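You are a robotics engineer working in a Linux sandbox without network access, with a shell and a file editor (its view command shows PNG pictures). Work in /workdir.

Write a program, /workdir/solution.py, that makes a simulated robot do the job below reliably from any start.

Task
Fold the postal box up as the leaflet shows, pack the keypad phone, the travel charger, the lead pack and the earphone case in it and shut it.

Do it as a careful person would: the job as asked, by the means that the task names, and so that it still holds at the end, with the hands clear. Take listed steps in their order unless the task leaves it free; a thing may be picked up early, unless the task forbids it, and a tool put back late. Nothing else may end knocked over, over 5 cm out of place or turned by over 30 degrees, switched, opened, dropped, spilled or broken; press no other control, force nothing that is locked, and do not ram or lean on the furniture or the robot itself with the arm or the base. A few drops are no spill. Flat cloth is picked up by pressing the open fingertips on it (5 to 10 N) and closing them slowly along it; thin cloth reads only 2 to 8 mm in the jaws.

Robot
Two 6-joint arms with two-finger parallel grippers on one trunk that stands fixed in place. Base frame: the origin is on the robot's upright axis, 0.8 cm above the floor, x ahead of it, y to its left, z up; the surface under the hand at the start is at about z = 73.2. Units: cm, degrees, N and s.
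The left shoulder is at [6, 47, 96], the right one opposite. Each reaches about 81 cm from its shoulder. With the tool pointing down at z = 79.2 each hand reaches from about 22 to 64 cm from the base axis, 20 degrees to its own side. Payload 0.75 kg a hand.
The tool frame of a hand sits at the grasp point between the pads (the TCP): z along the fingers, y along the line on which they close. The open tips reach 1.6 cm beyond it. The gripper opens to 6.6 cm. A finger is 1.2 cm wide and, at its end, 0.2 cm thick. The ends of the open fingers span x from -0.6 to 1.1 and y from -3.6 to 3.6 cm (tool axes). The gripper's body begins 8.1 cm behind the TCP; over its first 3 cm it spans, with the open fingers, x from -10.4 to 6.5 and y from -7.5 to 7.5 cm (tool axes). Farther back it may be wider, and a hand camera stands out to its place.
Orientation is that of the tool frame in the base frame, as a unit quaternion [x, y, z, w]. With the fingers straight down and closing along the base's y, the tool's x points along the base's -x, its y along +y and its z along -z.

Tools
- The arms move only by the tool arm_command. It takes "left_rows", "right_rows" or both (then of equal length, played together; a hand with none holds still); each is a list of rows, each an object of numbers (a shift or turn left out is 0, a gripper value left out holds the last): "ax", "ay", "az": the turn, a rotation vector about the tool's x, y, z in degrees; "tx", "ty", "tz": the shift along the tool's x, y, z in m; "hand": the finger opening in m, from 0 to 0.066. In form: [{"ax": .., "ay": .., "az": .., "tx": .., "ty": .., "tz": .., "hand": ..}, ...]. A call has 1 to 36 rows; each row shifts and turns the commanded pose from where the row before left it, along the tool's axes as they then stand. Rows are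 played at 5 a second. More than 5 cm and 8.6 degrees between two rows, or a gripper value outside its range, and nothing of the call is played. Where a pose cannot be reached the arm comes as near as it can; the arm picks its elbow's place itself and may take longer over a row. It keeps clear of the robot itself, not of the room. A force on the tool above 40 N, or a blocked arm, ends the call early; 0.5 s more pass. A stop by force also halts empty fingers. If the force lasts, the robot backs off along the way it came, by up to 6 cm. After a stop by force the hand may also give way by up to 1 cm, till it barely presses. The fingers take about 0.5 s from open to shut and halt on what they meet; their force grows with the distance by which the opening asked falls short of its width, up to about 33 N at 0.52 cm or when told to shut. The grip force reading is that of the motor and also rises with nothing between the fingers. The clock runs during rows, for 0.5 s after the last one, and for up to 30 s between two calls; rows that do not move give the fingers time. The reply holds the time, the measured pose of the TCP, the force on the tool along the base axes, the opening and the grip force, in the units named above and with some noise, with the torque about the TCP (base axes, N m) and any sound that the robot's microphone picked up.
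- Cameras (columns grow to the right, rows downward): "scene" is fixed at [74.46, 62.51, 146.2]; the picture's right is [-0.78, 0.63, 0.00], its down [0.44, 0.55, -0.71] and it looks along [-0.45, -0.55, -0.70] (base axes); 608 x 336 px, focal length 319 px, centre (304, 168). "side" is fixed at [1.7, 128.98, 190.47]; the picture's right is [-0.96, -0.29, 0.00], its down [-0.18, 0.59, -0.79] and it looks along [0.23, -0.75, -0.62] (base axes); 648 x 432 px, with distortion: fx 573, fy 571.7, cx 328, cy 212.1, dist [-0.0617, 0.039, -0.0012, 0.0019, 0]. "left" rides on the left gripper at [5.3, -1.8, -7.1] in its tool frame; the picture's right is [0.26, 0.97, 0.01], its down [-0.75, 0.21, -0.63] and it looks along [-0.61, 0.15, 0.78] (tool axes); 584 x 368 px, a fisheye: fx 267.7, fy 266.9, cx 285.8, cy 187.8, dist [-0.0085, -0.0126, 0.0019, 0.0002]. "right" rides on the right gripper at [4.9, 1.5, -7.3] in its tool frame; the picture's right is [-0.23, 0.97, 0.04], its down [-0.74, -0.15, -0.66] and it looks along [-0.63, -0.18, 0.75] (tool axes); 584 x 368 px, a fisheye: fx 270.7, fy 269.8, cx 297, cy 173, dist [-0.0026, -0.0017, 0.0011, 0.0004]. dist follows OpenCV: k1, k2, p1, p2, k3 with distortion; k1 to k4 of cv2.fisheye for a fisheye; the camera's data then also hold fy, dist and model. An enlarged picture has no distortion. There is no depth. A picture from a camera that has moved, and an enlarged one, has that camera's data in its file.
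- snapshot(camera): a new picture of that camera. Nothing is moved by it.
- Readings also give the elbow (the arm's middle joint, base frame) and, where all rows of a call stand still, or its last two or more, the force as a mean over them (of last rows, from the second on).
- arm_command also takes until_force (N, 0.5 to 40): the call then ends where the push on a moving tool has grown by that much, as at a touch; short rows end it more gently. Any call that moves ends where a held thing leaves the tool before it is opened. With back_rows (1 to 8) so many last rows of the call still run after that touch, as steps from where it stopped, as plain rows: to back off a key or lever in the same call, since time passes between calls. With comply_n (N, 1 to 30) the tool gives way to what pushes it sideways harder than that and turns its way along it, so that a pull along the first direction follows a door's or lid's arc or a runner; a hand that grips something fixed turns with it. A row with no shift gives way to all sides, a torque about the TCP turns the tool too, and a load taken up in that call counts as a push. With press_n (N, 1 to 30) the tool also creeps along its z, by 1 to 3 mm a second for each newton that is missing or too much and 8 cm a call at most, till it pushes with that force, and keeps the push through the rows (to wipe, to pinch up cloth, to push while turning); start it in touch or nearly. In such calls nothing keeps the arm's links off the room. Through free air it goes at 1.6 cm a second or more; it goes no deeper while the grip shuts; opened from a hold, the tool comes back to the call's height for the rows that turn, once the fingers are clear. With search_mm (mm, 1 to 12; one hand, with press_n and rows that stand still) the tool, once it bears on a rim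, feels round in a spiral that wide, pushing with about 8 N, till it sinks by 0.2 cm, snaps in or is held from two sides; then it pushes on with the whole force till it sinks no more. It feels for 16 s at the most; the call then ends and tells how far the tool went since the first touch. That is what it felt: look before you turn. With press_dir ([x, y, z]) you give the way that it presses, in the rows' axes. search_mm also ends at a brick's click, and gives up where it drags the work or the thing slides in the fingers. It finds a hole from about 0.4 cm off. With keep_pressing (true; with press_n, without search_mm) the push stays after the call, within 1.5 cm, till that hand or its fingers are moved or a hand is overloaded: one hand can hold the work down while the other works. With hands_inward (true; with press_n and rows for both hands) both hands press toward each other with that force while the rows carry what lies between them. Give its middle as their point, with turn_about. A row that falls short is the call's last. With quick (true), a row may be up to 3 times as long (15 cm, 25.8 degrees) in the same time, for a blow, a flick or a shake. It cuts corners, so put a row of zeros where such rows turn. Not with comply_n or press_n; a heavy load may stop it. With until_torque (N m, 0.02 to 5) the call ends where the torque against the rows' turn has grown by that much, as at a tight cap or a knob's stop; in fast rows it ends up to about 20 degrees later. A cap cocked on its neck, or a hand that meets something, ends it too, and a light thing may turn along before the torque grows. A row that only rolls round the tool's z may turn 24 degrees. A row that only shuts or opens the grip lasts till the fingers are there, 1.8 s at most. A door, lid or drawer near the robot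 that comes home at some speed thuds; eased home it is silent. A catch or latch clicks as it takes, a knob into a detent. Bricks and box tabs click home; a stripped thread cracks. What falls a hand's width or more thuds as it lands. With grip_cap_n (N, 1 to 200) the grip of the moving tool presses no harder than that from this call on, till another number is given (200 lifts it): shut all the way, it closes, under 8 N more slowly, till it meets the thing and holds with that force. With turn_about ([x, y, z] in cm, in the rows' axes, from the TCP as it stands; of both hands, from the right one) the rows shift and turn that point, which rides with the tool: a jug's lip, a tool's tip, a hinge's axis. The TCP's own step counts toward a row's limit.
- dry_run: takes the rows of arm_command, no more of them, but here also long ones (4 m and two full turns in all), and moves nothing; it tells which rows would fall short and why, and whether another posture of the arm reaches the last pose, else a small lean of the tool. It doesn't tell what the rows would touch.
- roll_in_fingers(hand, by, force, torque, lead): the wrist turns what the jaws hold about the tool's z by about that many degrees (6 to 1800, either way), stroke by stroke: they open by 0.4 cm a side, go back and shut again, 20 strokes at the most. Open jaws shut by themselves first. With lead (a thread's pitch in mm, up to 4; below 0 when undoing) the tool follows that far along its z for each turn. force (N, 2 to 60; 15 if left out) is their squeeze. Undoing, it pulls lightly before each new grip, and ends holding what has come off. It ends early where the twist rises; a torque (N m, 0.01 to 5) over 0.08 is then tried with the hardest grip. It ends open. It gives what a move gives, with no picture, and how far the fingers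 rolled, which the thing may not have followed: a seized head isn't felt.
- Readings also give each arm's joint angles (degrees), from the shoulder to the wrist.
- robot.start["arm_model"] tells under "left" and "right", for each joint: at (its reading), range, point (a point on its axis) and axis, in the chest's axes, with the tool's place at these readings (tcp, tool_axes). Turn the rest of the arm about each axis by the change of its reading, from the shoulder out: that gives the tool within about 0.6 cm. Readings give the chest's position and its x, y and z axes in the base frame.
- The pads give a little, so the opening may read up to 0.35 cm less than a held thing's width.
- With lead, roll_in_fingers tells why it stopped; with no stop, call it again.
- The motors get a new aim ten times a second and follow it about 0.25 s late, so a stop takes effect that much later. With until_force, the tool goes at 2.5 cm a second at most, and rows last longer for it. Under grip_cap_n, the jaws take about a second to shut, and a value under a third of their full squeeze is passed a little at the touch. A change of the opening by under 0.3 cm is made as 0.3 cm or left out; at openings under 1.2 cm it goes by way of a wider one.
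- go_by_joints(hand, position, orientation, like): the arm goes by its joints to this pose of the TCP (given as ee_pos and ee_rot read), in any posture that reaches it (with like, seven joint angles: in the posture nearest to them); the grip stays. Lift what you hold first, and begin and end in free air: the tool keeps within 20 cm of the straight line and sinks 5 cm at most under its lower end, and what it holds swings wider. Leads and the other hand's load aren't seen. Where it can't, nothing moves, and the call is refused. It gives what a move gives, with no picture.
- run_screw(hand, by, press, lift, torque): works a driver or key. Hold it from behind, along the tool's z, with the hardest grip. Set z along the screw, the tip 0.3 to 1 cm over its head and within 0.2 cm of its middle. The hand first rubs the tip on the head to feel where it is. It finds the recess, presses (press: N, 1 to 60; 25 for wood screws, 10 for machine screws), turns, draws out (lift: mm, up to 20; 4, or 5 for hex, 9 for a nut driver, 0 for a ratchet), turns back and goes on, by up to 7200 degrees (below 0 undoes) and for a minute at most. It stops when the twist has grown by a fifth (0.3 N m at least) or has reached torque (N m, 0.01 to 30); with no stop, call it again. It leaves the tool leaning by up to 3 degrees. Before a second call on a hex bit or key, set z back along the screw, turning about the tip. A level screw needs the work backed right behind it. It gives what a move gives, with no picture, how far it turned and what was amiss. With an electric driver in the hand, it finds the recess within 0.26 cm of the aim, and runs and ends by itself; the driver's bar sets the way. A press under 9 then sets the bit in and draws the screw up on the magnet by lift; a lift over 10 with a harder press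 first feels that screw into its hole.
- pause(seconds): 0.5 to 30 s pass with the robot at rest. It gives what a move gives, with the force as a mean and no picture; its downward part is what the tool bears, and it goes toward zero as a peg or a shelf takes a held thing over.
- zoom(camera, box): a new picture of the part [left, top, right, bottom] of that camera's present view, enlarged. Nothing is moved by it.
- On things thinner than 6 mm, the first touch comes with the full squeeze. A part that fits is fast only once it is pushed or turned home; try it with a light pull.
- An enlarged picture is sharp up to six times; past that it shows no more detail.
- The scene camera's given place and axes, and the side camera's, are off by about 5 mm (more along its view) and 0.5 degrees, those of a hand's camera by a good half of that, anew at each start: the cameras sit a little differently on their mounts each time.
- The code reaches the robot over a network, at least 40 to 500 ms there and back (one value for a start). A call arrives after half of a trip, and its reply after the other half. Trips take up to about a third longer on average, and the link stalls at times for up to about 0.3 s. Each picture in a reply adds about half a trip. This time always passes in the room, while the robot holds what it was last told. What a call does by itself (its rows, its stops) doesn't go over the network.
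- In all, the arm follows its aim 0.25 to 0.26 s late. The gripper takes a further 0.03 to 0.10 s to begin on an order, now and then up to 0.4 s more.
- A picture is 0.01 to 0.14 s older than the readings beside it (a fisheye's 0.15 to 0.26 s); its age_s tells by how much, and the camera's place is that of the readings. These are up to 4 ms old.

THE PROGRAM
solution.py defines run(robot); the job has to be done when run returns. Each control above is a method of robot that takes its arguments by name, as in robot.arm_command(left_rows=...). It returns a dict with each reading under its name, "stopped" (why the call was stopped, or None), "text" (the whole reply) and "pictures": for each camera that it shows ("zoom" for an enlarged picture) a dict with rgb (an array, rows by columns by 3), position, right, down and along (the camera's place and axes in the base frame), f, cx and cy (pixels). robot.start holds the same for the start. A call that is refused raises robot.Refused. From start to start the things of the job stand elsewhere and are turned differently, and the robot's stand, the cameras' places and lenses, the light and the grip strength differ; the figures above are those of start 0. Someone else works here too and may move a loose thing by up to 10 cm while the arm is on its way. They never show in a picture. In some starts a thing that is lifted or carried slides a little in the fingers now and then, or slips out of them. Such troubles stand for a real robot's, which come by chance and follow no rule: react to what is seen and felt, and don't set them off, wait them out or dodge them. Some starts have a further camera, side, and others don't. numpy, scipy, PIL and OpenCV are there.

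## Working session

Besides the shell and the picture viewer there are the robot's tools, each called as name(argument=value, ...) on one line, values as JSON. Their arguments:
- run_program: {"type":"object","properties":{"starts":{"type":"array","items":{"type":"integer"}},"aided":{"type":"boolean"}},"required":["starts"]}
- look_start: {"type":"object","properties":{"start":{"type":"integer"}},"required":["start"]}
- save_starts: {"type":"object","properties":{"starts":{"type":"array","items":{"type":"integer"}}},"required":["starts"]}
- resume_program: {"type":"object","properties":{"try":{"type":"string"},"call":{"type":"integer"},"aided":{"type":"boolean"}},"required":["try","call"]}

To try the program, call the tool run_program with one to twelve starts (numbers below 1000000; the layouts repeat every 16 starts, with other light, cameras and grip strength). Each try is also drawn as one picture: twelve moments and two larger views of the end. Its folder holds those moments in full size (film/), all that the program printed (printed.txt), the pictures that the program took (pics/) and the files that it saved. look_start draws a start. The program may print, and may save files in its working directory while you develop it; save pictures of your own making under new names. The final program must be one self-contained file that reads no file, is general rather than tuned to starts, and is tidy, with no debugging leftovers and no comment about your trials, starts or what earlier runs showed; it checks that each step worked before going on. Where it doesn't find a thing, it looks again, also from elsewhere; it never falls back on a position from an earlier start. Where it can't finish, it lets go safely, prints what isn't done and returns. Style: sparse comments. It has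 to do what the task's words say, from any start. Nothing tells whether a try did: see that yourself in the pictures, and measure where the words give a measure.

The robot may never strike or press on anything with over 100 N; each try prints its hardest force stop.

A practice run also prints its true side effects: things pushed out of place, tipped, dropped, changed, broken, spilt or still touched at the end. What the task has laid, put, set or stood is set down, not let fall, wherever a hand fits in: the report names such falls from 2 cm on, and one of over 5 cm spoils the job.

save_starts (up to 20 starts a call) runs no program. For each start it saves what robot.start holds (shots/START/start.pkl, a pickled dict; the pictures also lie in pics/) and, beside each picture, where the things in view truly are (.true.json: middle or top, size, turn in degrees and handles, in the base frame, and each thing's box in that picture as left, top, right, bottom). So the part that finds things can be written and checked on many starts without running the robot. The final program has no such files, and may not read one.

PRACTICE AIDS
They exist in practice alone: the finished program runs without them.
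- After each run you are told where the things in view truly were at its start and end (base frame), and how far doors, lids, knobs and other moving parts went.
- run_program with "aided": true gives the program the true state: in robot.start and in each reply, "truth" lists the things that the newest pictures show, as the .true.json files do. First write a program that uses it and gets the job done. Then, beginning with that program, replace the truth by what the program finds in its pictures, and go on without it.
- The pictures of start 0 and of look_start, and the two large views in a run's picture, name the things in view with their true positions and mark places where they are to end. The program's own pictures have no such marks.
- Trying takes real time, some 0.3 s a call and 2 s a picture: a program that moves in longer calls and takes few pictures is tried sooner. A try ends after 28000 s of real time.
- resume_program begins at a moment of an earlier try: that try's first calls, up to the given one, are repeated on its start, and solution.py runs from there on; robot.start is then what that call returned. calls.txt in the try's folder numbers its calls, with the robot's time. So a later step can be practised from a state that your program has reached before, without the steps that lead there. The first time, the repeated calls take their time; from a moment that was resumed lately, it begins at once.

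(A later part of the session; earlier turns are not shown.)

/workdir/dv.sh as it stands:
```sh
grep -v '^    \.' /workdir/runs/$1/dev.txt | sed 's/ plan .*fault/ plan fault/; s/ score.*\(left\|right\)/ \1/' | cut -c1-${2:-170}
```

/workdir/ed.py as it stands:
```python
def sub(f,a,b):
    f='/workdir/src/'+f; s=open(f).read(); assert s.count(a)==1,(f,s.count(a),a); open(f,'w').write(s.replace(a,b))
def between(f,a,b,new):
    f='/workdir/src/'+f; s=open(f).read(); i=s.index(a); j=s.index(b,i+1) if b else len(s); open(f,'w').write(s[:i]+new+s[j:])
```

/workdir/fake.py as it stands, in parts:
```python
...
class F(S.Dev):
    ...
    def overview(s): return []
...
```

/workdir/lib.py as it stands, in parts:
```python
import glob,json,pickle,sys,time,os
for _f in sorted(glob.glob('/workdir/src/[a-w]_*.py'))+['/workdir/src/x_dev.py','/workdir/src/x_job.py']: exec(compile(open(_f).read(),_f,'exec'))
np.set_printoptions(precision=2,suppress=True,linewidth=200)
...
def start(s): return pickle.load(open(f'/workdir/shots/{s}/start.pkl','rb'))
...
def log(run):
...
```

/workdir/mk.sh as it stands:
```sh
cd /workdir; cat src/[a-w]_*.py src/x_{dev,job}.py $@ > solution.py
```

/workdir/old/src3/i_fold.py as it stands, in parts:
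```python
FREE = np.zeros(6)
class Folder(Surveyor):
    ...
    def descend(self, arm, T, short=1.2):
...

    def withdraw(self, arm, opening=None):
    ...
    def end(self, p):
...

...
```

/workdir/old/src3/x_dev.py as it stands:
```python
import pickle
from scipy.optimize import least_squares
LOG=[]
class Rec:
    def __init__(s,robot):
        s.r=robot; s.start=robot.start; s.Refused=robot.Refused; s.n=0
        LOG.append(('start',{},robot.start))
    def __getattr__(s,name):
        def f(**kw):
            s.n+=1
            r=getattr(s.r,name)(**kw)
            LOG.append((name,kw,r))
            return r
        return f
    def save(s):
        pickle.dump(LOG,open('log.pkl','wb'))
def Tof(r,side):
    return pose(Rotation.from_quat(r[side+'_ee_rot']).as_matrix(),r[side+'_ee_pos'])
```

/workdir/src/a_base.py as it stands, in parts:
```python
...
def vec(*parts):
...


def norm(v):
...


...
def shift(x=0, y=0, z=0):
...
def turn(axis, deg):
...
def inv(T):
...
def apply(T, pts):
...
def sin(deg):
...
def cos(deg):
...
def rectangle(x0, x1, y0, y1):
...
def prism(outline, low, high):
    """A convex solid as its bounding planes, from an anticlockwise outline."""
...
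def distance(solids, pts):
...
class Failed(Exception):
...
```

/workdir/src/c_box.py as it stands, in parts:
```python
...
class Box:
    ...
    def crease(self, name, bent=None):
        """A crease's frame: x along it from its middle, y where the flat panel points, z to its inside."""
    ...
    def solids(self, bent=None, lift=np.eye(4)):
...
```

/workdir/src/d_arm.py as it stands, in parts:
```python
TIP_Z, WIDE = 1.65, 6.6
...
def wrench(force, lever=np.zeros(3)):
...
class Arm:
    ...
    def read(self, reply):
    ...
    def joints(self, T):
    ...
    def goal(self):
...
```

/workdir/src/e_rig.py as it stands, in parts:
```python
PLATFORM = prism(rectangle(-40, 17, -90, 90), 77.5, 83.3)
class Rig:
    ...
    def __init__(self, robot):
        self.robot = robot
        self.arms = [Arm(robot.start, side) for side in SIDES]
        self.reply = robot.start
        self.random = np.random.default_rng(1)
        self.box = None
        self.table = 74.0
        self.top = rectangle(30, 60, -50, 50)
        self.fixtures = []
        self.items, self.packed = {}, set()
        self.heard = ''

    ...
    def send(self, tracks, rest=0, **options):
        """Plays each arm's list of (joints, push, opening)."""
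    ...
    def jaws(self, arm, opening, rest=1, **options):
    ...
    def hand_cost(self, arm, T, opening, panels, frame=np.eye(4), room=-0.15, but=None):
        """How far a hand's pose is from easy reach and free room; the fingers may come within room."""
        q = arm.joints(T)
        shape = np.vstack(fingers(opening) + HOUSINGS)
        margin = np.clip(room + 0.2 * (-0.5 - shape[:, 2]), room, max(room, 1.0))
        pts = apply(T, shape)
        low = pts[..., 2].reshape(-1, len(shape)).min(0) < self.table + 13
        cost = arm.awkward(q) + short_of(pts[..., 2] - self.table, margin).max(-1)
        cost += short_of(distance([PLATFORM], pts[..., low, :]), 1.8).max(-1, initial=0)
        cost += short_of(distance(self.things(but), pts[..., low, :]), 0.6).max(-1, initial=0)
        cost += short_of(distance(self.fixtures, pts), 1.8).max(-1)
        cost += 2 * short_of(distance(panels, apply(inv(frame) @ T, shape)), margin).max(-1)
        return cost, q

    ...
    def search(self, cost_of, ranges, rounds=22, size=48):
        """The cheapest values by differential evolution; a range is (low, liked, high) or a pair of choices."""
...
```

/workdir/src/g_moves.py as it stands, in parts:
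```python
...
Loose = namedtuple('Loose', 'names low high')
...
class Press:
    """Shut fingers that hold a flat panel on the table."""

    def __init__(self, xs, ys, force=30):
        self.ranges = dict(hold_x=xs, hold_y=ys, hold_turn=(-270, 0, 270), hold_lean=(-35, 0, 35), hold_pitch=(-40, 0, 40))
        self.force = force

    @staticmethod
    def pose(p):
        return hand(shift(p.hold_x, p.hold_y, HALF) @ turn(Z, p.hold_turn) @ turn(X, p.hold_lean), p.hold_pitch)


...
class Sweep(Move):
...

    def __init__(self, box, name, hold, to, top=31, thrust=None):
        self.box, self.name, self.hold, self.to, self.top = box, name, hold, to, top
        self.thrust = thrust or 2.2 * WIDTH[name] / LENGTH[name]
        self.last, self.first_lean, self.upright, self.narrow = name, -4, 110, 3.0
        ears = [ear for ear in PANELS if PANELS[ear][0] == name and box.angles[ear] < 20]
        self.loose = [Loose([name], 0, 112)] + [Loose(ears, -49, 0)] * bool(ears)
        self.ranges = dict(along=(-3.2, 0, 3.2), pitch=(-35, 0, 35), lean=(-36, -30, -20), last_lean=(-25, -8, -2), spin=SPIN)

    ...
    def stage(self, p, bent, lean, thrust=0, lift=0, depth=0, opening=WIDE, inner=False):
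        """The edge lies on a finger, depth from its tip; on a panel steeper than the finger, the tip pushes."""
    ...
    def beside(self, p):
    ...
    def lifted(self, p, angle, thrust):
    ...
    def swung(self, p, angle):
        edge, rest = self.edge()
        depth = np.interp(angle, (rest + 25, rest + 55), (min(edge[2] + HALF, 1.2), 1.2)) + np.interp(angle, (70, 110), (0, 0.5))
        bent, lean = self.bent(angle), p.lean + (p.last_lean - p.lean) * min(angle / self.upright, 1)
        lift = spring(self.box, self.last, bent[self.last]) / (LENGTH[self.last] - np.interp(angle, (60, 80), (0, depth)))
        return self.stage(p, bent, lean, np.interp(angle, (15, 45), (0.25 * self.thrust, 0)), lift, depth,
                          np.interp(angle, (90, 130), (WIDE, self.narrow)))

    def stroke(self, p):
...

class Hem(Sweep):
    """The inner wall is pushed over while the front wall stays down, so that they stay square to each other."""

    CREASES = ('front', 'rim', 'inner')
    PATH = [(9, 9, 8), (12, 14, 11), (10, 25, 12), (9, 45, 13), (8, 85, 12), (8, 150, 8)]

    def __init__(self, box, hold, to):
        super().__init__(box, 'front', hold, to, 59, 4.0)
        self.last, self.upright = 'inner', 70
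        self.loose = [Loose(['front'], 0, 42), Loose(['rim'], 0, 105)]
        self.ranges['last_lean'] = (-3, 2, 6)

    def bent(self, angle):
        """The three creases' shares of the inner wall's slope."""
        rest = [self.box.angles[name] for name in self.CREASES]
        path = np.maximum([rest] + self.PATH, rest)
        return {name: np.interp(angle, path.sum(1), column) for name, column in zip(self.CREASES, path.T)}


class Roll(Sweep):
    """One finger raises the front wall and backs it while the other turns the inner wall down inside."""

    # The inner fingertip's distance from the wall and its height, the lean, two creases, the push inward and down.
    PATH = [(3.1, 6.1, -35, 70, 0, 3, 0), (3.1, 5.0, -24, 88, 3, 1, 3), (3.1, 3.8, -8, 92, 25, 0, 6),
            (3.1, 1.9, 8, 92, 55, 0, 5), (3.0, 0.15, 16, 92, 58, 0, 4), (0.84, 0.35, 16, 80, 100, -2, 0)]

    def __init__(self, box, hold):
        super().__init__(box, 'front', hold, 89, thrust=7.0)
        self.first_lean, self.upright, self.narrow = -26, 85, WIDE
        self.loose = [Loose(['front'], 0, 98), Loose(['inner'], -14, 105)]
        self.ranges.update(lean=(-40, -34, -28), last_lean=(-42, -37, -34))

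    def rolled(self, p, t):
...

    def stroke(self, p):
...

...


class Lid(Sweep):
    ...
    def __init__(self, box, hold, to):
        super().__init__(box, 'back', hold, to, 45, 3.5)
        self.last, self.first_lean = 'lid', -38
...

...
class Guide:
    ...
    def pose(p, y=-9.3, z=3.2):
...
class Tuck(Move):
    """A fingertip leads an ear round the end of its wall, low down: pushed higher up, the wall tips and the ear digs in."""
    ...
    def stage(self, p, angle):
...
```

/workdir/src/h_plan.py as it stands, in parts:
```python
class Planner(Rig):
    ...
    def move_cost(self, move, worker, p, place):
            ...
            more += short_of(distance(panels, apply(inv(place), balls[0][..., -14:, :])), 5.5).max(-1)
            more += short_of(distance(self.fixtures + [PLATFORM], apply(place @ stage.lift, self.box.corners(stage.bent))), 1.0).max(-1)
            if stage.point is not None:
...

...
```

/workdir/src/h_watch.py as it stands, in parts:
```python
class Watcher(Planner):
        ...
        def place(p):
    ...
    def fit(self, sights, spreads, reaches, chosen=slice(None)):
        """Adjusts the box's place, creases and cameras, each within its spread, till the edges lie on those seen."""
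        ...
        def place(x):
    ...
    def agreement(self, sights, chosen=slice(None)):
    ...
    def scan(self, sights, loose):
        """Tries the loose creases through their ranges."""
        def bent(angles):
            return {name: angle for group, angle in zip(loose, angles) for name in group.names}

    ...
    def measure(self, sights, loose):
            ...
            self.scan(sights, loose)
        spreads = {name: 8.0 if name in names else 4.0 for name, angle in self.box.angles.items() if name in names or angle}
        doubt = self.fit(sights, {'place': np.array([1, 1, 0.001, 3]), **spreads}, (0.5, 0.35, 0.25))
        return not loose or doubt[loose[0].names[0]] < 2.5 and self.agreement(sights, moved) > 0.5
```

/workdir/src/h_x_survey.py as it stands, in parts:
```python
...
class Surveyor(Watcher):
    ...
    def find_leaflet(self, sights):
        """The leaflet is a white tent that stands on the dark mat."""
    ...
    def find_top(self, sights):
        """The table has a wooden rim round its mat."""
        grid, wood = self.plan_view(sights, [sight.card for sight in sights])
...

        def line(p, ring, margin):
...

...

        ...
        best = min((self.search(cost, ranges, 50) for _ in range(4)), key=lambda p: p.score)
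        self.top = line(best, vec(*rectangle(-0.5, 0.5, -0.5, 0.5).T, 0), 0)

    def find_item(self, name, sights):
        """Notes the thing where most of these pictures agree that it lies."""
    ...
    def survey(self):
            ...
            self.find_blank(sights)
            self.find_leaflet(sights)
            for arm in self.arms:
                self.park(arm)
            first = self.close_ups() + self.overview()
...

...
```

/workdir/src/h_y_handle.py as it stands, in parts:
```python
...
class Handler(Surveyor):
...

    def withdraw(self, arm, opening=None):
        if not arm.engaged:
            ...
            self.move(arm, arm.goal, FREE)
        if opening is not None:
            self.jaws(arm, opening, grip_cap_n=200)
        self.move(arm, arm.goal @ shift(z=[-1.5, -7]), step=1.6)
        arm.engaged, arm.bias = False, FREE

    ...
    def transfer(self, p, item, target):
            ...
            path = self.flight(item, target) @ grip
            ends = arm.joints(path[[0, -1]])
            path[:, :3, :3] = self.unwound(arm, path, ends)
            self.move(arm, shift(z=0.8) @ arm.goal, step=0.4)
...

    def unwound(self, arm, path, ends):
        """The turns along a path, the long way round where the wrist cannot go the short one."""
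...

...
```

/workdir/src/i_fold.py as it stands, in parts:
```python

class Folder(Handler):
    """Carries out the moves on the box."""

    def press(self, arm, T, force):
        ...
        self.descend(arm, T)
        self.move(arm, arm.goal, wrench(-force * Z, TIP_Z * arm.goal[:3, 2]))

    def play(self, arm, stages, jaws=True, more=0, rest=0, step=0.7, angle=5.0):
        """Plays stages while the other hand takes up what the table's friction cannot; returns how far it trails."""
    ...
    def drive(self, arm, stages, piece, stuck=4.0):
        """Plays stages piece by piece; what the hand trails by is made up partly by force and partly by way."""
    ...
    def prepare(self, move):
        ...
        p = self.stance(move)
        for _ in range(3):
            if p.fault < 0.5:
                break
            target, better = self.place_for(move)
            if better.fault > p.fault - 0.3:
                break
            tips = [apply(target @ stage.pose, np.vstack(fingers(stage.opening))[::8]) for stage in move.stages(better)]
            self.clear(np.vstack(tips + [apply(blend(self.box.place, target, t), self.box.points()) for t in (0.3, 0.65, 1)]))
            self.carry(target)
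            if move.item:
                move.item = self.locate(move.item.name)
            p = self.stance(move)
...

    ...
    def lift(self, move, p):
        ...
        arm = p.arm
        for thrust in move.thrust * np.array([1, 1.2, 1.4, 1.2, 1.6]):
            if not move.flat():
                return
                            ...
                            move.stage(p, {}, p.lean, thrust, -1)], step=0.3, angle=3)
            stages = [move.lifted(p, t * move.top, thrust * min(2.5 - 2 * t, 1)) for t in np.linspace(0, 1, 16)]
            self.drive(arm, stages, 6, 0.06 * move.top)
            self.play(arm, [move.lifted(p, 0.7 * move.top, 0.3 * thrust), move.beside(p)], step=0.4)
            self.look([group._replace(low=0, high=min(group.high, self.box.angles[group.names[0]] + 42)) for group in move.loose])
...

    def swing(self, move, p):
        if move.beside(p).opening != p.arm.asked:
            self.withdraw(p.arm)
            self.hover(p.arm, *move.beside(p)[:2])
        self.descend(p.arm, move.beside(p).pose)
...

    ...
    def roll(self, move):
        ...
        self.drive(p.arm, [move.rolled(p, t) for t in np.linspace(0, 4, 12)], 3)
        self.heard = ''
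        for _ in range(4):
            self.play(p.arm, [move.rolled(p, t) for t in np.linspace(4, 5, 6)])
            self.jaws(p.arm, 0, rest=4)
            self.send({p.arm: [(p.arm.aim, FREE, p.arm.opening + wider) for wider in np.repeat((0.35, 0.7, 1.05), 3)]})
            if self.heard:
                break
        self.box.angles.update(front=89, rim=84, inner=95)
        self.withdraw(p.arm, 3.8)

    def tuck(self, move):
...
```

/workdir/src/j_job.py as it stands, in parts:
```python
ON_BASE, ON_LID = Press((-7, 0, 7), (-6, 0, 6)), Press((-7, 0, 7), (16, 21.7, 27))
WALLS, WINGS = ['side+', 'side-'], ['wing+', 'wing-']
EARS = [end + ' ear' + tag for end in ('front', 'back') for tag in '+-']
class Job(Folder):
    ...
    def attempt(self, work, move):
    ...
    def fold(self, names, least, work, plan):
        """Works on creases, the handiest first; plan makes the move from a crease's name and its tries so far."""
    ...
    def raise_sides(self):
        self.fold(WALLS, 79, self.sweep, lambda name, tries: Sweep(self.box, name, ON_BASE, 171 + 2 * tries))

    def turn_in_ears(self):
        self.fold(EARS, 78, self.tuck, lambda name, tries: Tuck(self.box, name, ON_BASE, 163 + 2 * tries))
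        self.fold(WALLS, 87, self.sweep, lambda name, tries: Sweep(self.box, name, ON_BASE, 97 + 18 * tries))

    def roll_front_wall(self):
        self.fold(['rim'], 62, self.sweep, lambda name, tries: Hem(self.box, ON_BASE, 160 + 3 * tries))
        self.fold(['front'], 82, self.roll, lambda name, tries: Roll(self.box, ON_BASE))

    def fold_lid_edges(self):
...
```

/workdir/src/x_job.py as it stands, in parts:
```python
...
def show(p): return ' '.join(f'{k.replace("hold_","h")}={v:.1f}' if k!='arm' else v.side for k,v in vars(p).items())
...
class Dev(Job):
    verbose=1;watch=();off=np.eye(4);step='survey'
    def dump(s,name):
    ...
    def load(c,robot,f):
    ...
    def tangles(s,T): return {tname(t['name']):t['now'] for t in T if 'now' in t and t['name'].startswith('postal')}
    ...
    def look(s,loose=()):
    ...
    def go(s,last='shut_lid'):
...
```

```bash
cd /workdir; python - <<'E'
from ed import *
# wall
sub('e_rig.py',"        self.fixtures = []\n","        self.fixtures, self.walls = [], []\n")
sub('e_rig.py',"distance(self.fixtures, pts), 1.8)","distance(self.fixtures + self.walls, pts), 1.8)")
sub('h_x_survey.py','"""The table has a wooden rim round its mat."""','"""The table has a wooden rim round its mat, and the room\'s wall at its right end."""')
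sub('h_x_survey.py',"""0.5).T, 0), 0)
""","""0.5).T, 0), 0)
        self.walls = [prism(line(best, vec(*rectangle(-2, 2, -2, -0.5).T, 0), 0), 0, 300)]
""")
sub('h_x_survey.py',"""            self.find_leaflet(sights)
""","""            self.find_leaflet(sights)
            self.find_top(sights)
""")
sub('h_plan.py',"distance(self.fixtures + [PLATFORM], apply(place @ stage.lift","distance(self.fixtures + self.walls + [PLATFORM], apply(place @ stage.lift")
sub('x_job.py',"verbose=1;","walls=[];verbose=1;")
# gating
between('h_watch.py',"        spreads = {name: 8.0",None,"""        spreads = {name: 8.0 if name in names else 4.0 for name, angle in self.box.angles.items() if name in names or angle}
        before = self.box.angles
        doubt = self.fit(sights, {'place': np.array([1, 1, 0.001, 3]), **spreads}, (0.5, 0.35, 0.25))
        self.box.angles.update({name: before[name] for name in spreads if name not in names and doubt[name] > 1.3})
        return self.agreement(sights) > 0.55 and (not loose or doubt[loose[0].names[0]] < 2.5 and self.agreement(sights, moved) > 0.5)
""")
# lift
between('i_fold.py',"        for thrust in move.thrust","            if not move.flat","        for thrust in move.thrust * np.array([1, 1.25, 0.8, 1.4, 1]):\n")
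between('i_fold.py',"            stages = [move.lifted","            self.play(arm, [move.lifted(p, 0.7","            self.play(arm, [move.lifted(p, t * move.top, thrust) for t in (0.15, 0.4, 0.7, 1)], step=2, angle=8)\n")
sub('g_moves.py',"to, top=31,","to, top=38,")
sub('g_moves.py',"lean=(-36, -30, -20)","lean=(-36, -30, -24)")
sub('g_moves.py',"hold, to, 45, 3.5)","hold, to, 48, 3.5)")
sub('g_moves.py',"""        self.loose = [Loose([name], 0, 112)]""","""        self.dragging = 5 * len(ears) * name.startswith('side')
        self.loose = [Loose([name], 0, 112)]""")
sub('g_moves.py',"""(60, 80), (0, depth)))
""","""(60, 80), (0, depth)))
        lift += np.interp(angle, (125, 160), (0, self.dragging))
""")
between('g_moves.py',"class Hem(","    def bent",'''class Hem(Sweep):
    """The inner wall is pushed over while the front wall stays down, held till the crease between them has yielded."""

    CREASES = ('front', 'rim', 'inner')
    PATH = np.array([(9, 9, 8), (12, 14, 11), (10, 25, 12), (8, 45, 13), (4, 85, 12), (0, 160, 10)])

    def __init__(self, box, hold, to):
        self.free = box.angles['rim'] > 22
        super().__init__(box, 'front', hold if self.free else Press((-9.5, 0, 9.5), (-10.8, -10.3, -9.9), 22), to if self.free else 85, 50, 8)
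        self.last, self.upright = 'inner', 70
        self.loose = [Loose(['rim'], 0, 105), Loose(['front'], 0, 42)]
        self.ranges.update(last_lean=(-3, 2, 6) if self.free else (-25, -10, -2), along=(-5, 0, 5))

''')
sub('g_moves.py',"np.maximum([rest] + self.PATH, rest)","np.maximum([rest, *self.PATH * (self.free, 1, 1)], rest)")
sub('g_moves.py',"[(3.1, 6.1, -35, 70, 0, 3, 0), (3.1, 5.0, -24, 88, 3, 1, 3), (3.1, 3.8, -8, 92, 25, 0, 6),","[(3.1, 6.1, -35, 70, 0, 5, 0), (3.1, 5.0, -24, 88, 3, 4.5, 3), (3.1, 3.8, -8, 92, 25, 2.5, 6),")
sub('g_moves.py',"(3.1, 1.9, 8, 92, 55, 0, 5)","(3.1, 1.9, 8, 92, 55, 0.5, 5)")
# holder
sub('i_fold.py',"""        self.move(arm, arm.goal, wrench(-force * Z, TIP_Z * arm.goal[:3, 2]))
""","""        self.move(arm, arm.goal, wrench(-min(force, 18) * Z, TIP_Z * arm.goal[:3, 2]))
        if force > 18:
            self.move(arm, arm.goal, arm.push * np.clip(HOLD_READING / norm(arm.force), 1, force / 18))
""")
sub('i_fold.py','''class Folder(Handler):''','''HOLD_READING = 26


class Folder(Handler):''')
sub('j_job.py',"self.fold(WALLS, 79,","self.fold(WALLS, 87,")
sub('j_job.py',"self.fold(EARS, 78, self.tuck, lambda name, tries: Tuck(self.box, name, ON_BASE, 163 + 2 * tries))","self.fold(EARS, 86, self.tuck, lambda name, tries: Tuck(self.box, name, ON_BASE, 169 + 2 * tries))")
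sub('j_job.py',"160 + 3 * tries","152 + 2 * tries")
E
cat > /tmp/m.py <<'E'
def main(robot):
    def st(J,a,tag):
        A=J.tangles(J.reply['truth']);print(tag,robot.n,[A.get(k) for k in ('front','rim','inner','side+','side-')],a.force,a.opening,apply(inv(J.box.place)@a.pose,TIP_Z*Z).round(1),'CLICK'*bool(J.heard))
    if abs(robot.start['right_ee_pos'][2]-75.3)>3:
        J=Dev.load(robot,'073_start28/look732');J.heard='';J.box.angles.update(front=90,rim=75,inner=103);J.look()
        P=Press((-3,0,3),(-8.2,-8.15,-8.1));a=J.arms[0]
        def T(p): return shift(z=4.95)@P.pose(p)
        p=J.search(lambda p:J.hand_cost(a,J.box.place@T(p),0,J.box.solids(),J.box.place)[0]+abs(cos(p.hold_turn)),P.ranges);print(show(p))
        J.press(a,T(p),3);st(J,a,3)
        for f in (7,11,15,20,25,0):
            J.move(a,a.goal,wrench(-f*Z,TIP_Z*a.goal[:3,2]));st(J,a,f)
        J.withdraw(a);st(J,a,'out')
    else:
        J=Dev.load(robot,'073_start22/look647');J.look(J.loose);J.box.angles.update(rim=72,inner=1)
        move=Roll(J.box,ON_BASE);a=J.arms[0];p=SimpleNamespace(along=2.7,pitch=8.4,lean=-37.2,last_lean=-37.7,spin=0.,arm=a)
        J.descend(a,move.beside(p).pose);J.drive(a,move.stroke(p),5);J.drive(a,[move.rolled(p,t) for t in np.linspace(0,4,12)],3);J.heard=''
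        J.play(a,[move.rolled(p,t) for t in np.linspace(4,5,6)]);st(J,a,'pushed')
        J.jaws(a,0,rest=4);st(J,a,'pinched')
        C=J.box.place@J.box.crease('front')@shift(p.along,-.35,.8);G=a.goal
        for l in (5,10,15):
            J.move(a,C@turn(X,l)@inv(C)@G);st(J,a,'lean%d'%l)
        J.send({a: [(a.aim, FREE, a.opening + wider) for wider in np.repeat((0.35, 0.7, 1.05), 3)]});st(J,a,'opened')
E
bash mk.sh /tmp/m.py
```

```text
(no output)
```

resume_program(try="073_start22", call=647, aided=true)

```text
start 22: the program ran to its end; ended at 1075 s after 22 calls; force stops 0; side effects: post box is still touched; picture: runs/077_start22/film.png
truly, at the start (base frame, cm): postal box middle [42.6, 4.8, 75.0], turned -170.0 degrees; keypad phone middle [28.9, 32.0, 75.7], turned 128.0 degrees; postal box inside top [42.6, 4.6, 75.1], turned -170.0 degrees; travel charger middle [50.0, 32.9, 75.8], turned 174.0 degrees; lead pack middle [46.4, -41.3, 75.8], turned -123.0 degrees; earphone case middle [38.7, -36.0, 75.8], turned -59.0 degrees; postal box right back ear middle [31.0, -8.4, 75.0], turned to 0.0 degrees (shut 90.0, open 0.0); postal box right front ear middle [27.2, 13.6, 75.0], turned to -0.0 degrees (shut 90.0, open 0.0); postal box wall top middle [40.2, 18.5, 75.0], turned to -0.0 degrees (shut 90.0, open 0.0); postal box right lid wing middle [33.9, -19.1, 75.0], turned to 0.0 degrees (shut 90.0, open 0.0); postal box inner wall middle [39.7, 21.2, 75.0], turned to -0.0 degrees (shut 90.0, open 0.0); postal box front wall middle [40.7, 15.7, 75.0], turned to -0.0 degrees (shut 90.0, open 0.0); postal box right side middle [29.1, 2.5, 75.0], turned to 0.0 degrees (shut 90.0, open 0.0); postal box back wall middle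 [44.4, -6.2, 75.0], turned to -0.0 degrees (shut 90.0, open 0.0); postal box lid middle [46.2, -16.6, 75.0], turned to 0.0 degrees (shut 90.0, open 0.0); postal box left front ear middle [54.1, 18.2, 75.0], turned to -0.0 degrees (shut 90.0, open 0.0)
truly, at the end (base frame, cm): postal box middle [38.8, 6.5, 75.0], turned -150.0 degrees; keypad phone middle [24.7, 34.8, 75.7], turned 127.0 degrees; postal box inside top [38.9, 6.3, 75.1], turned -150.0 degrees; travel charger middle [50.0, 32.9, 75.8], turned 174.0 degrees; lead pack middle [46.4, -41.3, 75.8], turned -123.0 degrees; earphone case middle [41.8, -48.3, 75.8], turned -59.0 degrees; postal box inner wall middle [34.8, 13.4, 77.5], turned to 95.1 degrees (shut 90.0, open 0.0); postal box front wall middle [34.4, 14.0, 77.4], turned to 89.4 degrees (shut 90.0, open 0.0); postal box wall top middle [34.6, 13.7, 79.9], turned to 84.0 degrees (shut 90.0, open 0.0); postal box left front ear middle [41.8, 17.8, 77.5], turned to 89.6 degrees (shut 90.0, open 0.0); postal box right back ear middle [35.8, -5.2, 77.5], turned to 83.3 degrees (shut 90.0, open 0.0); postal box right side middle [29.1, 0.9, 77.4], turned to 89.0 degrees (shut 90.0, open 0.0); postal box back wall middle [44.4, -3.2, 75.0], turned to 0.0 degrees (shut 90.0, open 0.0); postal box right front ear middle [27.5, 9.5, 77.5], turned to 89.6 degrees (shut 90.0, open 0.0); postal box left side middle [48.5, 12.1, 77.4], turned to 89.0 degrees (shut 90.0, open 0.0); postal box left back ear middle [50.6, 3.1, 77.5], turned to 78.6 degrees (shut 90.0, open 0.0)
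truly, parts that move: postal box right back ear turns from 90 (shut) to 0 (open) degrees: 0 at the start, -53.9 to 162.7 on the way, 83.3 at the end; postal box right front ear turns from 90 (shut) to 0 (open) degrees: -0 at the start, -53.9 to 168.2 on the way, 89.6 at the end; postal box wall top turns from 90 (shut) to 0 (open) degrees: -0 at the start, -0.1 to 140.9 on the way, 84 at the end; postal box right lid wing turns from 90 (shut) to 0 (open) degrees: 0 at the start, 0 to 0 on the way, 0 at the end; postal box inner wall turns from 90 (shut) to 0 (open) degrees: -0 at the start, -1.4 to 109.7 on the way, 95.1 at the end; postal box front wall turns from 90 (shut) to 0 (open) degrees: -0 at the start, -0.2 to 90.9 on the way, 89.4 at the end; postal box right side turns from 90 (shut) to 0 (open) degrees: 0 at the start, 0 to 154.3 on the way, 89 at the end; postal box back wall turns from 90 (shut) to 0 (open) degrees: -0 at the start, -0 to 0.2 on the way, 0 at the end
```

resume_program(try="073_start28", call=732, aided=true)

```text
start 28: the program ran to its end; ended at 1160 s after 17 calls; force stops 2, the hardest at 40 N; side effects: none; picture: runs/078_start28/film.png
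truly, at the start (base frame, cm): postal box middle [42.2, -2.1, 73.6], turned -176.0 degrees; keypad phone middle [43.6, 25.2, 74.2], turned 86.0 degrees; postal box inside top [42.2, -2.2, 73.7], turned -176.0 degrees; travel charger middle [47.7, -45.6, 74.5], turned 55.0 degrees; lead pack middle [63.3, 21.8, 74.5], turned -115.0 degrees; earphone case middle [59.1, -34.2, 74.4], turned -70.0 degrees; postal box back wall middle [42.9, -13.2, 73.6], turned to -0.0 degrees (shut 90.0, open 0.0); postal box lid middle [43.5, -23.7, 73.6], turned to 0.0 degrees (shut 90.0, open 0.0); postal box right back ear middle [29.3, -13.9, 73.6], turned to 0.0 degrees (shut 90.0, open 0.0); postal box right lid wing middle [31.0, -24.8, 73.6], turned to 0.0 degrees (shut 90.0, open 0.0); postal box right front ear middle [27.9, 8.3, 73.6], turned to -0.0 degrees (shut 90.0, open 0.0); postal box wall top middle [41.3, 11.8, 73.6], turned to -0.0 degrees (shut 90.0, open 0.0); postal box inner wall middle [41.2, 14.6, 73.6], turned to -0.0 degrees (shut 90.0, open 0.0); postal box front wall middle [41.5, 9.1, 73.6], turned to -0.0 degrees (shut 90.0, open 0.0); postal box lid flap middle [44.2, -33.9, 73.6], turned to 0.0 degrees (shut 90.0, open 0.0); postal box right side middle [28.6, -2.9, 73.6], turned to 0.0 degrees (shut 90.0, open 0.0)
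truly, at the end (base frame, cm): postal box middle [41.5, 4.0, 73.6], turned -158.0 degrees; keypad phone middle [44.4, 38.6, 74.2], turned 84.0 degrees; postal box inside top [41.5, 3.8, 73.7], turned -158.0 degrees; travel charger middle [47.7, -45.6, 74.5], turned 55.0 degrees; lead pack middle [63.3, 21.8, 74.5], turned -115.0 degrees; earphone case middle [61.4, -41.2, 74.4], turned -70.0 degrees; postal box right back ear middle [37.0, -7.1, 76.0], turned to 84.7 degrees (shut 90.0, open 0.0); postal box wall top middle [38.3, 11.7, 78.6], turned to 70.2 degrees (shut 90.0, open 0.0); postal box back wall middle [45.7, -6.3, 73.6], turned to -0.1 degrees (shut 90.0, open 0.0); postal box inner wall middle [38.5, 11.4, 76.3], turned to 107.7 degrees (shut 90.0, open 0.0); postal box right side middle [31.2, -0.2, 76.0], turned to 90.7 degrees (shut 90.0, open 0.0); postal box front wall middle [38.2, 12.0, 76.0], turned to 89.7 degrees (shut 90.0, open 0.0); postal box left back ear middle [52.7, -0.9, 76.1], turned to 80.7 degrees (shut 90.0, open 0.0); postal box left front ear middle [46.0, 14.9, 76.1], turned to 89.6 degrees (shut 90.0, open 0.0); postal box right front ear middle [30.7, 8.6, 76.0], turned to 89.6 degrees (shut 90.0, open 0.0); postal box left side middle [51.8, 8.2, 76.0], turned to 88.3 degrees (shut 90.0, open 0.0)
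truly, parts that move: postal box back wall turns from 90 (shut) to 0 (open) degrees: -0 at the start, -0.4 to 0.2 on the way, -0.1 at the end; postal box lid turns from 90 (shut) to 0 (open) degrees: 0 at the start, 0 to 0 on the way, 0 at the end; postal box right back ear turns from 90 (shut) to 0 (open) degrees: 0 at the start, -78 to 164.9 on the way, 84.7 at the end; postal box right lid wing turns from 90 (shut) to 0 (open) degrees: 0 at the start, 0 to 0.1 on the way, 0.1 at the end; postal box right front ear turns from 90 (shut) to 0 (open) degrees: -0 at the start, -78.1 to 165.3 on the way, 89.6 at the end; postal box wall top turns from 90 (shut) to 0 (open) degrees: -0 at the start, -0 to 139.2 on the way, 70.2 at the end; postal box inner wall turns from 90 (shut) to 0 (open) degrees: -0 at the start, -1.4 to 111 on the way, 107.7 at the end; postal box front wall turns from 90 (shut) to 0 (open) degrees: -0 at the start, -0 to 90.8 on the way, 89.7 at the end
```

```bash
cd /workdir; cat runs/077*/dev.txt runs/078*/dev.txt | cut -c1-170
```

```text
  look 651 [38.5  6.7] -149.0 d0.19 ag0.91  front=11/11 inner=6/1!
    . 654 front 26/22  e [-0.  -0.2 -0.3] w 6.6 m0.0  box [-0.  -0.2 -0. ] 0 0 
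    . 655 front 50/45  e [-0.1 -0.4 -0.3] w 6.6 m1.1  box [-0.  -0.2 -0. ] 0 0 
    . 656 front 74/74  e [-0.1  0.   0.1] w 6.6 m2.9  box [-0.  -0.2 -0. ] 0 0 
    . 657 front 89/91  e [-0.1  0.5  0.3] w 5.28 m2.8  box [-0.1  0.1 -0. ] -1 0 
    . 658 front 89/90  e [-0.1  0.4  0.3] w 4.48 m0.6  box [-0.1  0.1 -0. ] -1 0 
    . 659 front 90/91 rim 83/78 inner 2/2  e [-0.1  0.4  0.2] w 3.76 m0.0  box [-0.1  0.1 -0. ] -1 0 
    . 660 front 90/90 rim 91/98 inner 21/10  e [-0.2  0.3 -0. ] w 3.44 m0.8  box [-0.1  0.1 -0. ] -1 0 
    . 661 front 90/90 rim 92/99 inner 52/40  e [-0.2  0.3 -0.1] w 3.48 m0.8  box [-0.1  0.1 -0. ] -1 0 
    . 662 front 90/90 rim 92/99 inner 58/52  e [-0.   0.3 -0.1] w 3.86 m0.6  box [-0.1  0.1 -0. ] -1 0 
    . 664 front 90/90 rim 80/82 inner 100/99  e [-0.2  0.1  0.2] w 1.96 m0.0  box [-0.1  0.1 -0. ] -1 0 CLICK
pushed 664 [89.6, 81.7, 98.7, 88.8, 88.8] [ 1.7 -5.2 -3.4] 1.96 [-3.2 -8.5  0.8] CLICK
pinched 665 [90.5, 81.9, 98.6, 89.0, 88.9] [ 4.98 -8.65 -0.41] 1.48 [-3.1 -8.4  0.8] CLICK
lean5 666 [90.5, 82.6, 97.9, 89.0, 89.0] [-9.3  9.5  3.8] 1.84 [-3.2 -8.6  0.9] CLICK
lean10 667 [90.6, 83.3, 97.3, 89.0, 89.0] [-12.8  12.2   6.8] 2.22 [-3.2 -8.7  0.9] CLICK
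lean15 668 [90.6, 83.9, 96.7, 89.0, 89.0] [-13.8  13.9   6.3] 2.56 [-3.2 -8.7  1.1] CLICK
opened 669 [89.4, 84.0, 95.1, 89.0, 89.0] [-7.51  8.86  7.03] 3.52 [-3.3 -8.7  1.1] CLICK
  look 736 [41.3  4. ] -158.0 d0.20 ag0.86  rim=75/70! inner=103/108! front ear-=79/90! front ear+=81/90!
hx=-0.1 hy=-8.2 hturn=90.0 hlean=1.3 hpitch=-0.7 fault=0.0 score=0.0
3 742 [89.7, 70.0, 108.3, 90.7, 88.3] [-4.5  2.4  7.9] 0.0 [-0.  -7.9  5.2] 
7 743 [89.7, 70.0, 108.2, 90.7, 88.3] [ 0.7 -2.2 11.4] 0.0 [-0.  -7.9  5.2] 
11 744 [89.7, 70.1, 108.0, 90.7, 88.3] [-3.1  0.9 14.4] 0.0 [-0.  -7.9  5.2] 
15 745 [89.7, 70.2, 107.9, 90.7, 88.3] [ 1.  -0.1 17.1] 0.0 [-0.  -7.9  5.2] 
20 746 [89.7, 70.3, 107.8, 90.7, 88.3] [ 0.4 -2.2 22.4] 0.0 [-0.  -7.9  5.2] 
25 747 [89.7, 70.4, 107.6, 90.7, 88.3] [ 5.2 -7.2 28. ] 0.0 [-0.  -7.9  5.1] 
0 748 [89.7, 70.2, 107.7, 90.7, 88.3] [ 1.  -1.4 -3.5] 0.0 [-0.2 -7.9  5.3] 
out 749 [89.7, 70.2, 107.7, 90.7, 88.3] [ 0.4  1.6 -5.2] 0.0 [-0.1 -8.3 11.8] 
```

```bash
cd /workdir; cat > /tmp/a.py <<'E'
exec(open('/workdir/lib.py').read())
for f in sorted(glob.glob('runs/*/log.pkl')):
    try: L=pickle.load(open(f,'rb'))
    except Exception: continue
    out=[];last=None;done=0
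    for e in L:
        r=e[2];A=Dev.tangles(None,r.get('truth',[]))
        if not all(k in A for k in('front','rim','inner')): continue
        a=np.cumsum([A['front'],A['rim'],A['inner']])
        if a[2]<250 or done>1: continue
        y=-(cos(a)@[4.88,.7,4.9]);z=sin(a)@[4.88,.7,4.52];c='click' in r['text']
        s='%.2f,%.2f'%(y,z)+'*CLICK'*c
        if s!=last: out.append(s)
        last=s;done+=bool(c or done or z<.5)
    if len(out)>2: print(f[5:-8],' '.join(out[:22]))
E
python /tmp/a.py; python - <<'E'
exec(open('/workdir/lib.py').read())
for n,(name,kw,r) in log('077_start22').items():
    if 'click' in r['text']: print(n,[l for l in r['text'].split('\n') if 'click' in l or 'stop' in l])
E
```

```text
049_start6 2.23,0.63 2.08,0.63 1.79,0.62 0.66,0.55 0.65,0.51 0.65,0.50
050_start6 2.23,0.63 2.08,0.63 1.79,0.62 0.65,0.59 0.65,0.56 0.77,0.45*CLICK 0.77,0.45
055_start6 2.39,0.63 2.18,0.63 2.15,0.63 2.12,0.63 2.18,0.63 0.65,0.59 0.66,0.60 1.13,0.65 1.76,0.65 1.85,0.64 1.86,0.64
057_start6 2.09,0.63 2.17,0.66 1.31,0.63 0.65,0.56 0.65,0.45*CLICK 0.74,0.45
073_start22 0.85,0.61 0.66,0.61 0.79,0.61 0.66,0.60 0.65,0.53 0.77,0.46*CLICK 0.77,0.46
073_start28 0.82,0.61 0.65,0.60 0.80,0.61 0.81,0.61 0.66,0.61 0.79,0.61 0.80,0.61 0.65,0.59 0.65,0.58 0.66,0.58 0.81,0.61 0.82,0.61
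077_start22 0.79,0.61 0.66,0.47*CLICK 0.65,0.45
078_start28 0.80,0.61 0.81,0.61 0.82,0.60 0.83,0.60 0.84,0.60
664 ['heard: click, click']
```

```bash
cd /workdir; python - <<'E'
from ed import *
sub('g_moves.py',"(0.84, 0.35, 16, 80, 100, -2, 0)]","(0.84, 0.55, 14, 72, 108, -2, 0),\n            (0.84, 0.25, 26, 84, 96, 0, 5)]")
between('i_fold.py',"        self.heard = ''\n","        self.withdraw(p.arm, 3.8)","""        for _ in range(3):
            self.play(p.arm, [move.rolled(p, t) for t in np.linspace(4, 5, 6)])
            self.jaws(p.arm, 0, rest=3)
            # The tabs now stand over their slots; rocking the grip draws them down into them.
            self.play(p.arm, [move.rolled(p, 6)], False, angle=2)
            self.send({p.arm: [(p.arm.aim, FREE, p.arm.opening + wider) for wider in np.repeat((0.35, 0.7, 1.05), 3)]})
            if self.heard:
                break
        self.box.angles.update({'front': 89, 'rim': 84, 'inner': 95, 'front ear+': 90, 'front ear-': 90})
        self.play(p.arm, [move.rolled(p, 3.5)._replace(push=np.zeros(3))])
""")
sub('i_fold.py',"        self.withdraw(p.arm, 3.8)\n","        self.withdraw(p.arm)\n")
sub('h_y_handle.py',"def withdraw(self, arm, opening=None):","def withdraw(self, arm):")
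sub('h_y_handle.py',"""        if opening is not None:
            self.jaws(arm, opening, grip_cap_n=200)
""","")
sub('j_job.py',"""        self.fold(['front'], 82, self.roll, lambda name, tries: Roll(self.box, ON_BASE))
""","""        for _ in range(4):
            self.attempt(self.roll, Roll(self.box, ON_BASE))
            if self.heard and self.box.angles['front'] > 82:
                return self.box.angles.update(rim=84, inner=95)
        raise Failed('the front wall does not lock')
""")
sub('h_y_handle.py',"""            ends = arm.joints(path[[0, -1]])
""","")
sub('h_y_handle.py',"self.unwound(arm, path, ends)","self.unwound(arm, path)")
sub('h_y_handle.py',"    def unwound(self, arm, path, ends):","    @staticmethod\n    def unwound(arm, path):")
E
cat > /tmp/m.py <<'E'
def main(robot):
    J=Dev.load(robot,'073_start28/look732');J.heard='';J.box.angles.update(front=90,rim=84,inner=95);J.find_top(J.overview());J.look();J.go()
E
bash mk.sh /tmp/m.py
```

```text
(no output)
```

resume_program(try="078_start28", call=732, aided=true)

```text
start 28: the program ran to its end; ended at 2123 s after 686 calls; force stops 1, the hardest at 40 N; side effects: none; picture: runs/079_start28/film.png
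truly, at the start (base frame, cm): postal box middle [42.2, -2.1, 73.6], turned -176.0 degrees; keypad phone middle [43.6, 25.2, 74.2], turned 86.0 degrees; postal box inside top [42.2, -2.2, 73.7], turned -176.0 degrees; travel charger middle [47.7, -45.6, 74.5], turned 55.0 degrees; lead pack middle [63.3, 21.8, 74.5], turned -115.0 degrees; earphone case middle [59.1, -34.2, 74.4], turned -70.0 degrees; postal box back wall middle [42.9, -13.2, 73.6], turned to -0.0 degrees (shut 90.0, open 0.0); postal box lid middle [43.5, -23.7, 73.6], turned to 0.0 degrees (shut 90.0, open 0.0); postal box right back ear middle [29.3, -13.9, 73.6], turned to 0.0 degrees (shut 90.0, open 0.0); postal box right lid wing middle [31.0, -24.8, 73.6], turned to 0.0 degrees (shut 90.0, open 0.0); postal box right front ear middle [27.9, 8.3, 73.6], turned to -0.0 degrees (shut 90.0, open 0.0); postal box wall top middle [41.3, 11.8, 73.6], turned to -0.0 degrees (shut 90.0, open 0.0); postal box inner wall middle [41.2, 14.6, 73.6], turned to -0.0 degrees (shut 90.0, open 0.0); postal box front wall middle [41.5, 9.1, 73.6], turned to -0.0 degrees (shut 90.0, open 0.0); postal box lid flap middle [44.2, -33.9, 73.6], turned to 0.0 degrees (shut 90.0, open 0.0); postal box right side middle [28.6, -2.9, 73.6], turned to 0.0 degrees (shut 90.0, open 0.0)
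truly, at the end (base frame, cm): postal box middle [44.9, -3.5, 73.6], turned -163.0 degrees; keypad phone middle [47.7, -1.9, 74.5], turned 107.0 degrees; postal box inside top [44.9, -3.7, 73.7], turned -163.0 degrees; travel charger middle [38.8, 1.3, 75.5], turned 106.0 degrees; lead pack middle [47.7, 3.2, 74.8], turned -73.0 degrees; earphone case middle [38.7, -4.4, 74.7], turned -164.0 degrees; postal box wall top middle [42.5, 4.5, 78.5], turned to 87.6 degrees (shut 90.0, open 0.0); postal box right side middle [34.2, -6.8, 76.0], turned to 90.1 degrees (shut 90.0, open 0.0); postal box inner wall middle [42.6, 4.1, 76.1], turned to 91.5 degrees (shut 90.0, open 0.0); postal box front wall middle [42.4, 4.8, 76.0], turned to 89.4 degrees (shut 90.0, open 0.0); postal box right back ear middle [39.3, -14.2, 76.0], turned to 85.1 degrees (shut 90.0, open 0.0); postal box back wall middle [48.0, -14.0, 74.6], turned to 23.5 degrees (shut 90.0, open 0.0); postal box left side middle [55.6, -0.3, 76.0], turned to 89.0 degrees (shut 90.0, open 0.0); postal box left back ear middle [55.5, -9.5, 76.1], turned to 81.3 degrees (shut 90.0, open 0.0); postal box right lid wing middle [40.2, -24.6, 82.2], turned to 95.4 degrees (shut 90.0, open 0.0); postal box lid middle [50.6, -22.4, 80.4], turned to 13.6 degrees (shut 90.0, open 0.0)
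truly, parts that move: postal box back wall turns from 90 (shut) to 0 (open) degrees: -0 at the start, -1.5 to 82.1 on the way, 23.5 at the end; postal box lid turns from 90 (shut) to 0 (open) degrees: 0 at the start, -0.6 to 39.8 on the way, 13.6 at the end; postal box right back ear turns from 90 (shut) to 0 (open) degrees: 0 at the start, 0 to 85.7 on the way, 85.1 at the end; postal box right lid wing turns from 90 (shut) to 0 (open) degrees: 0 at the start, 0 to 170.1 on the way, 95.4 at the end; postal box right front ear turns from 90 (shut) to 0 (open) degrees: -0 at the start, -0 to 89.6 on the way, 89.6 at the end; postal box wall top turns from 90 (shut) to 0 (open) degrees: -0 at the start, -0 to 87.6 on the way, 87.6 at the end; postal box inner wall turns from 90 (shut) to 0 (open) degrees: -0 at the start, -0 to 109.1 on the way, 91.5 at the end; postal box front wall turns from 90 (shut) to 0 (open) degrees: -0 at the start, -0 to 90.6 on the way, 89.4 at the end
Traceback (most recent call last):
  File "solution.py", line 1943, in locate
    n=s.robot.n;it=super().locate(name);t=s.robot.truth.get(name)
                   ~~~~~~~~~~~~~~^^^^^^
  File "solution.py", line 1479, in locate
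    raise Failed(f'the {name} is not to be found')
<run_path>.Failed: the travel charger is not to be found
```

```bash
cd /workdir; cat > dq.sh <<'E'
bash /workdir/dv.sh $1 ${2:-150} | grep -v '^  look [0-9]* \[[^]]*\] [-0-9.]* d0.[0123]. ag0.[789].  *$' | grep -v '^ plan fault=0.[0-4]' | sed 's/^  look \([0-9]*\) \[[^]]*\] [-0-9.]* d0.[0123]. ag0.[789]. / L\1/; s/ front ear.=[-0-9]*\/[-0-9na]* back ear.=[-0-9]*\/[-0-9na]*$//; s/ along=.*fault/ f/; s/ (the readings are.*//; s/; the commanded.*//' | tr -s ' ' | awk '/^ L/{printf "%s",$0;next}{printf "\n%s",$0}END{print ""}'
E
bash dq.sh 079_start28
```

```text
 L740 rim=84/70! inner=95/108! front ear+=81/90!
CK 740 Roll front 89 t=1142 L752 rim=84/70! inner=95/108! front ear+=81/90!
trying again: stopped in row 2 (right hand): the force on the tool passed its limit at 40 N L772 front=89/90 inner=45/99! rim=84/80!
DONE roll_front_wall 772 t=1187 front=89 rim=84 inner=95 side+=89 front ear+=79 back ear+=86 side-=89 front ear-=79 back ear-=83
CK 772 Sweep wing+ 172 t=1187
 place [41.5 3.6] -159.0 -> [49.9 16.9] 164.0 fault 0.1
 item 780 lead pack calls 4 err [ 0. -0.1] 0 [0.2 0.3] box [-26.8 -9.3] tilt 0
 transfer 780 lead pack [63.2 21.9] -> [64.1 32. ] dx=0.9 dy=10.1 yaw=-0.5 f=0.0 left L805 rim=84/80! inner=95/99! front ear-=78/90! back ear-=86/81! front ear+=82/90! L819 front ear+=83/90! rim=84/80! inner=95/99! L842 wing+=-0/1 L853 wing+=23/23 L875 wing+=82/80
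CK 875 Sweep wing+ 174 t=1352 L886 front ear+=83/90! L905 wing+=95/96
CK 905 Sweep wing- 172 t=1394
 place [55.1 15.7] 159.0 -> [36.9 34.8] -172.0 fault 0.1
 item 951 keypad phone calls 42 err [0.3 0.2] 0 [0.3 0.3] box [ 18.4 -17.4] tilt 0
 transfer 951 keypad phone [44.2 38.6] -> [61.2 46.1] dx=17.0 dy=7.5 yaw=1.3 f=0.0 left L975 rim=84/80! inner=95/99! front ear+=84/90!
 look 989 [37.2 34.7] -172.0 d0.43 ag0.83  L1001 front ear-=81/90! L1012 wing-=15/16 back ear+=89/85! side+=86/91! front ear-=82/90! L1033 wing-=91/91 back ear+=90/85! side+=85/91! front ear-=82/90!
CK 1033 Sweep flap 122 t=1564 L1045 back ear+=90/85! side+=83/91! L1056 flap=39/38 back ear+=91/85! side+=79/91! L1073 flap=64/62 back ear+=91/85! side+=77/90!
DONE fold_lid_edges 1073 t=1618 front=87 rim=84 inner=95 flap=64 side+=77 front ear+=71 back ear+=91 wing+=93 side-=90 front ear-=81 back ear-=81 wing
CK 1073 Lid back 120 t=1618
 place [37.3 35.4] -174.0 -> [45.6 5.3] -170.0 fault 0.1 L1082 front ear+=71/90! side+=77/90! front ear-=81/90! L1095 side+=80/90! back ear+=91/84! front ear-=80/90! front ear+=71/90! wing+=100/96! L1106 back ear+=91/84! front ear-=80/90! front ear+=71/90! L1118 back=1/nan lid=19/11! front ear-=80/90! wing+=100/96! front ear+=71/90! L1138 back=29/34! lid=25/19! front ear-=79/90! front ear+=71/90!
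DONE raise_back_wall 1138 t=1728 front=86 rim=84 inner=95 back=29 lid=25 flap=59 side+=88 front ear+=71 back ear+=91 wing+=100 side-=89 front ear-=79 
 item 1140 earphone case calls 2 err [-0.4 -0.1] -2 [ 0.1 -0.2] box [-6.7 49.1] tilt 0
CK 1140 Put earphone case t=1737
 transfer 1140 earphone case [ 61.2 -41.1] -> [40.4 1.2] f=0.0 right L1164 back=29/34! wing+=100/96! lid=25/19!
 item 1166 earphone case calls 2 err [-0.2 0.2] 0 [-0.3 -0.2] box [5.8 3.4] tilt 0
 item 1214 keypad phone calls 48 err [0.4 0.1] -1 [0.2 0.3] box [-23.1 -36.4] tilt 0
CK 1214 Put keypad phone t=1842
 transfer 1214 keypad phone [61.5 45.9] -> [49.5 2.4] f=0.1 left L1239 back=29/34! lid=25/19!
 item 1249 keypad phone calls 10 err [0.1 0.2] 0 [0.2 0.4] box [-3. 4.7] tilt 0
 item 1251 lead pack calls 2 err [ 0.3 -0. ] 0 [0.2 0.3] box [-22.7 -22.5] tilt 0
CK 1251 Put lead pack t=1902
 transfer 1251 lead pack [63.7 32.2] -> [49.5 9.7] f=0.0 left L1273 back=29/34! lid=25/19!
 item 1275 lead pack calls 2 err [0. 0.3] 0 [0.2 0.3] box [-4.4 -2.7] tilt 0
 item 1277 travel charger calls 2 err [-0.4 0.1] 0 [ 0. -0.3] box [ 7.6 50.9] tilt 0
CK 1277 Put travel charger t=1944
 place [45.5 5.9] -169.0 -> [44.1 0.2] -164.0 fault 0.0 L1287 wing+=102/96! back=29/34! lid=25/19! L1301 back ear+=91/86! back=29/34! lid=25/19!
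 item 1303 travel charger calls 2 err [-0.3 0.1] 0 [ 0.1 -0.1] box [ 9.3 45.1] tilt 0
 transfer 1303 travel charger [ 47.4 -45.6] -> [37.9 2.2] f=0.0 right L1328 back ear+=91/85! back=29/24! lid=25/14!
Traceback (most recent call last):
 File "solution.py", line 1879, in pack
 if not self.check_packed(name):
 ~~~~~~~~~~~~~~~~~^^^^^^
 File "solution.py", line 1869, in check_packed
 item = self.locate(name)
 File "solution.py", line 1943, in locate
 n=s.robot.n;it=super().locate(name);t=s.robot.truth.get(name)
 ~~~~~~~~~~~~~~^^^^^^
 File "solution.py", line 1479, in locate
 raise Failed(f'the {name} is not to be found')
<run_path>.Failed: the travel charger is not to be found
```

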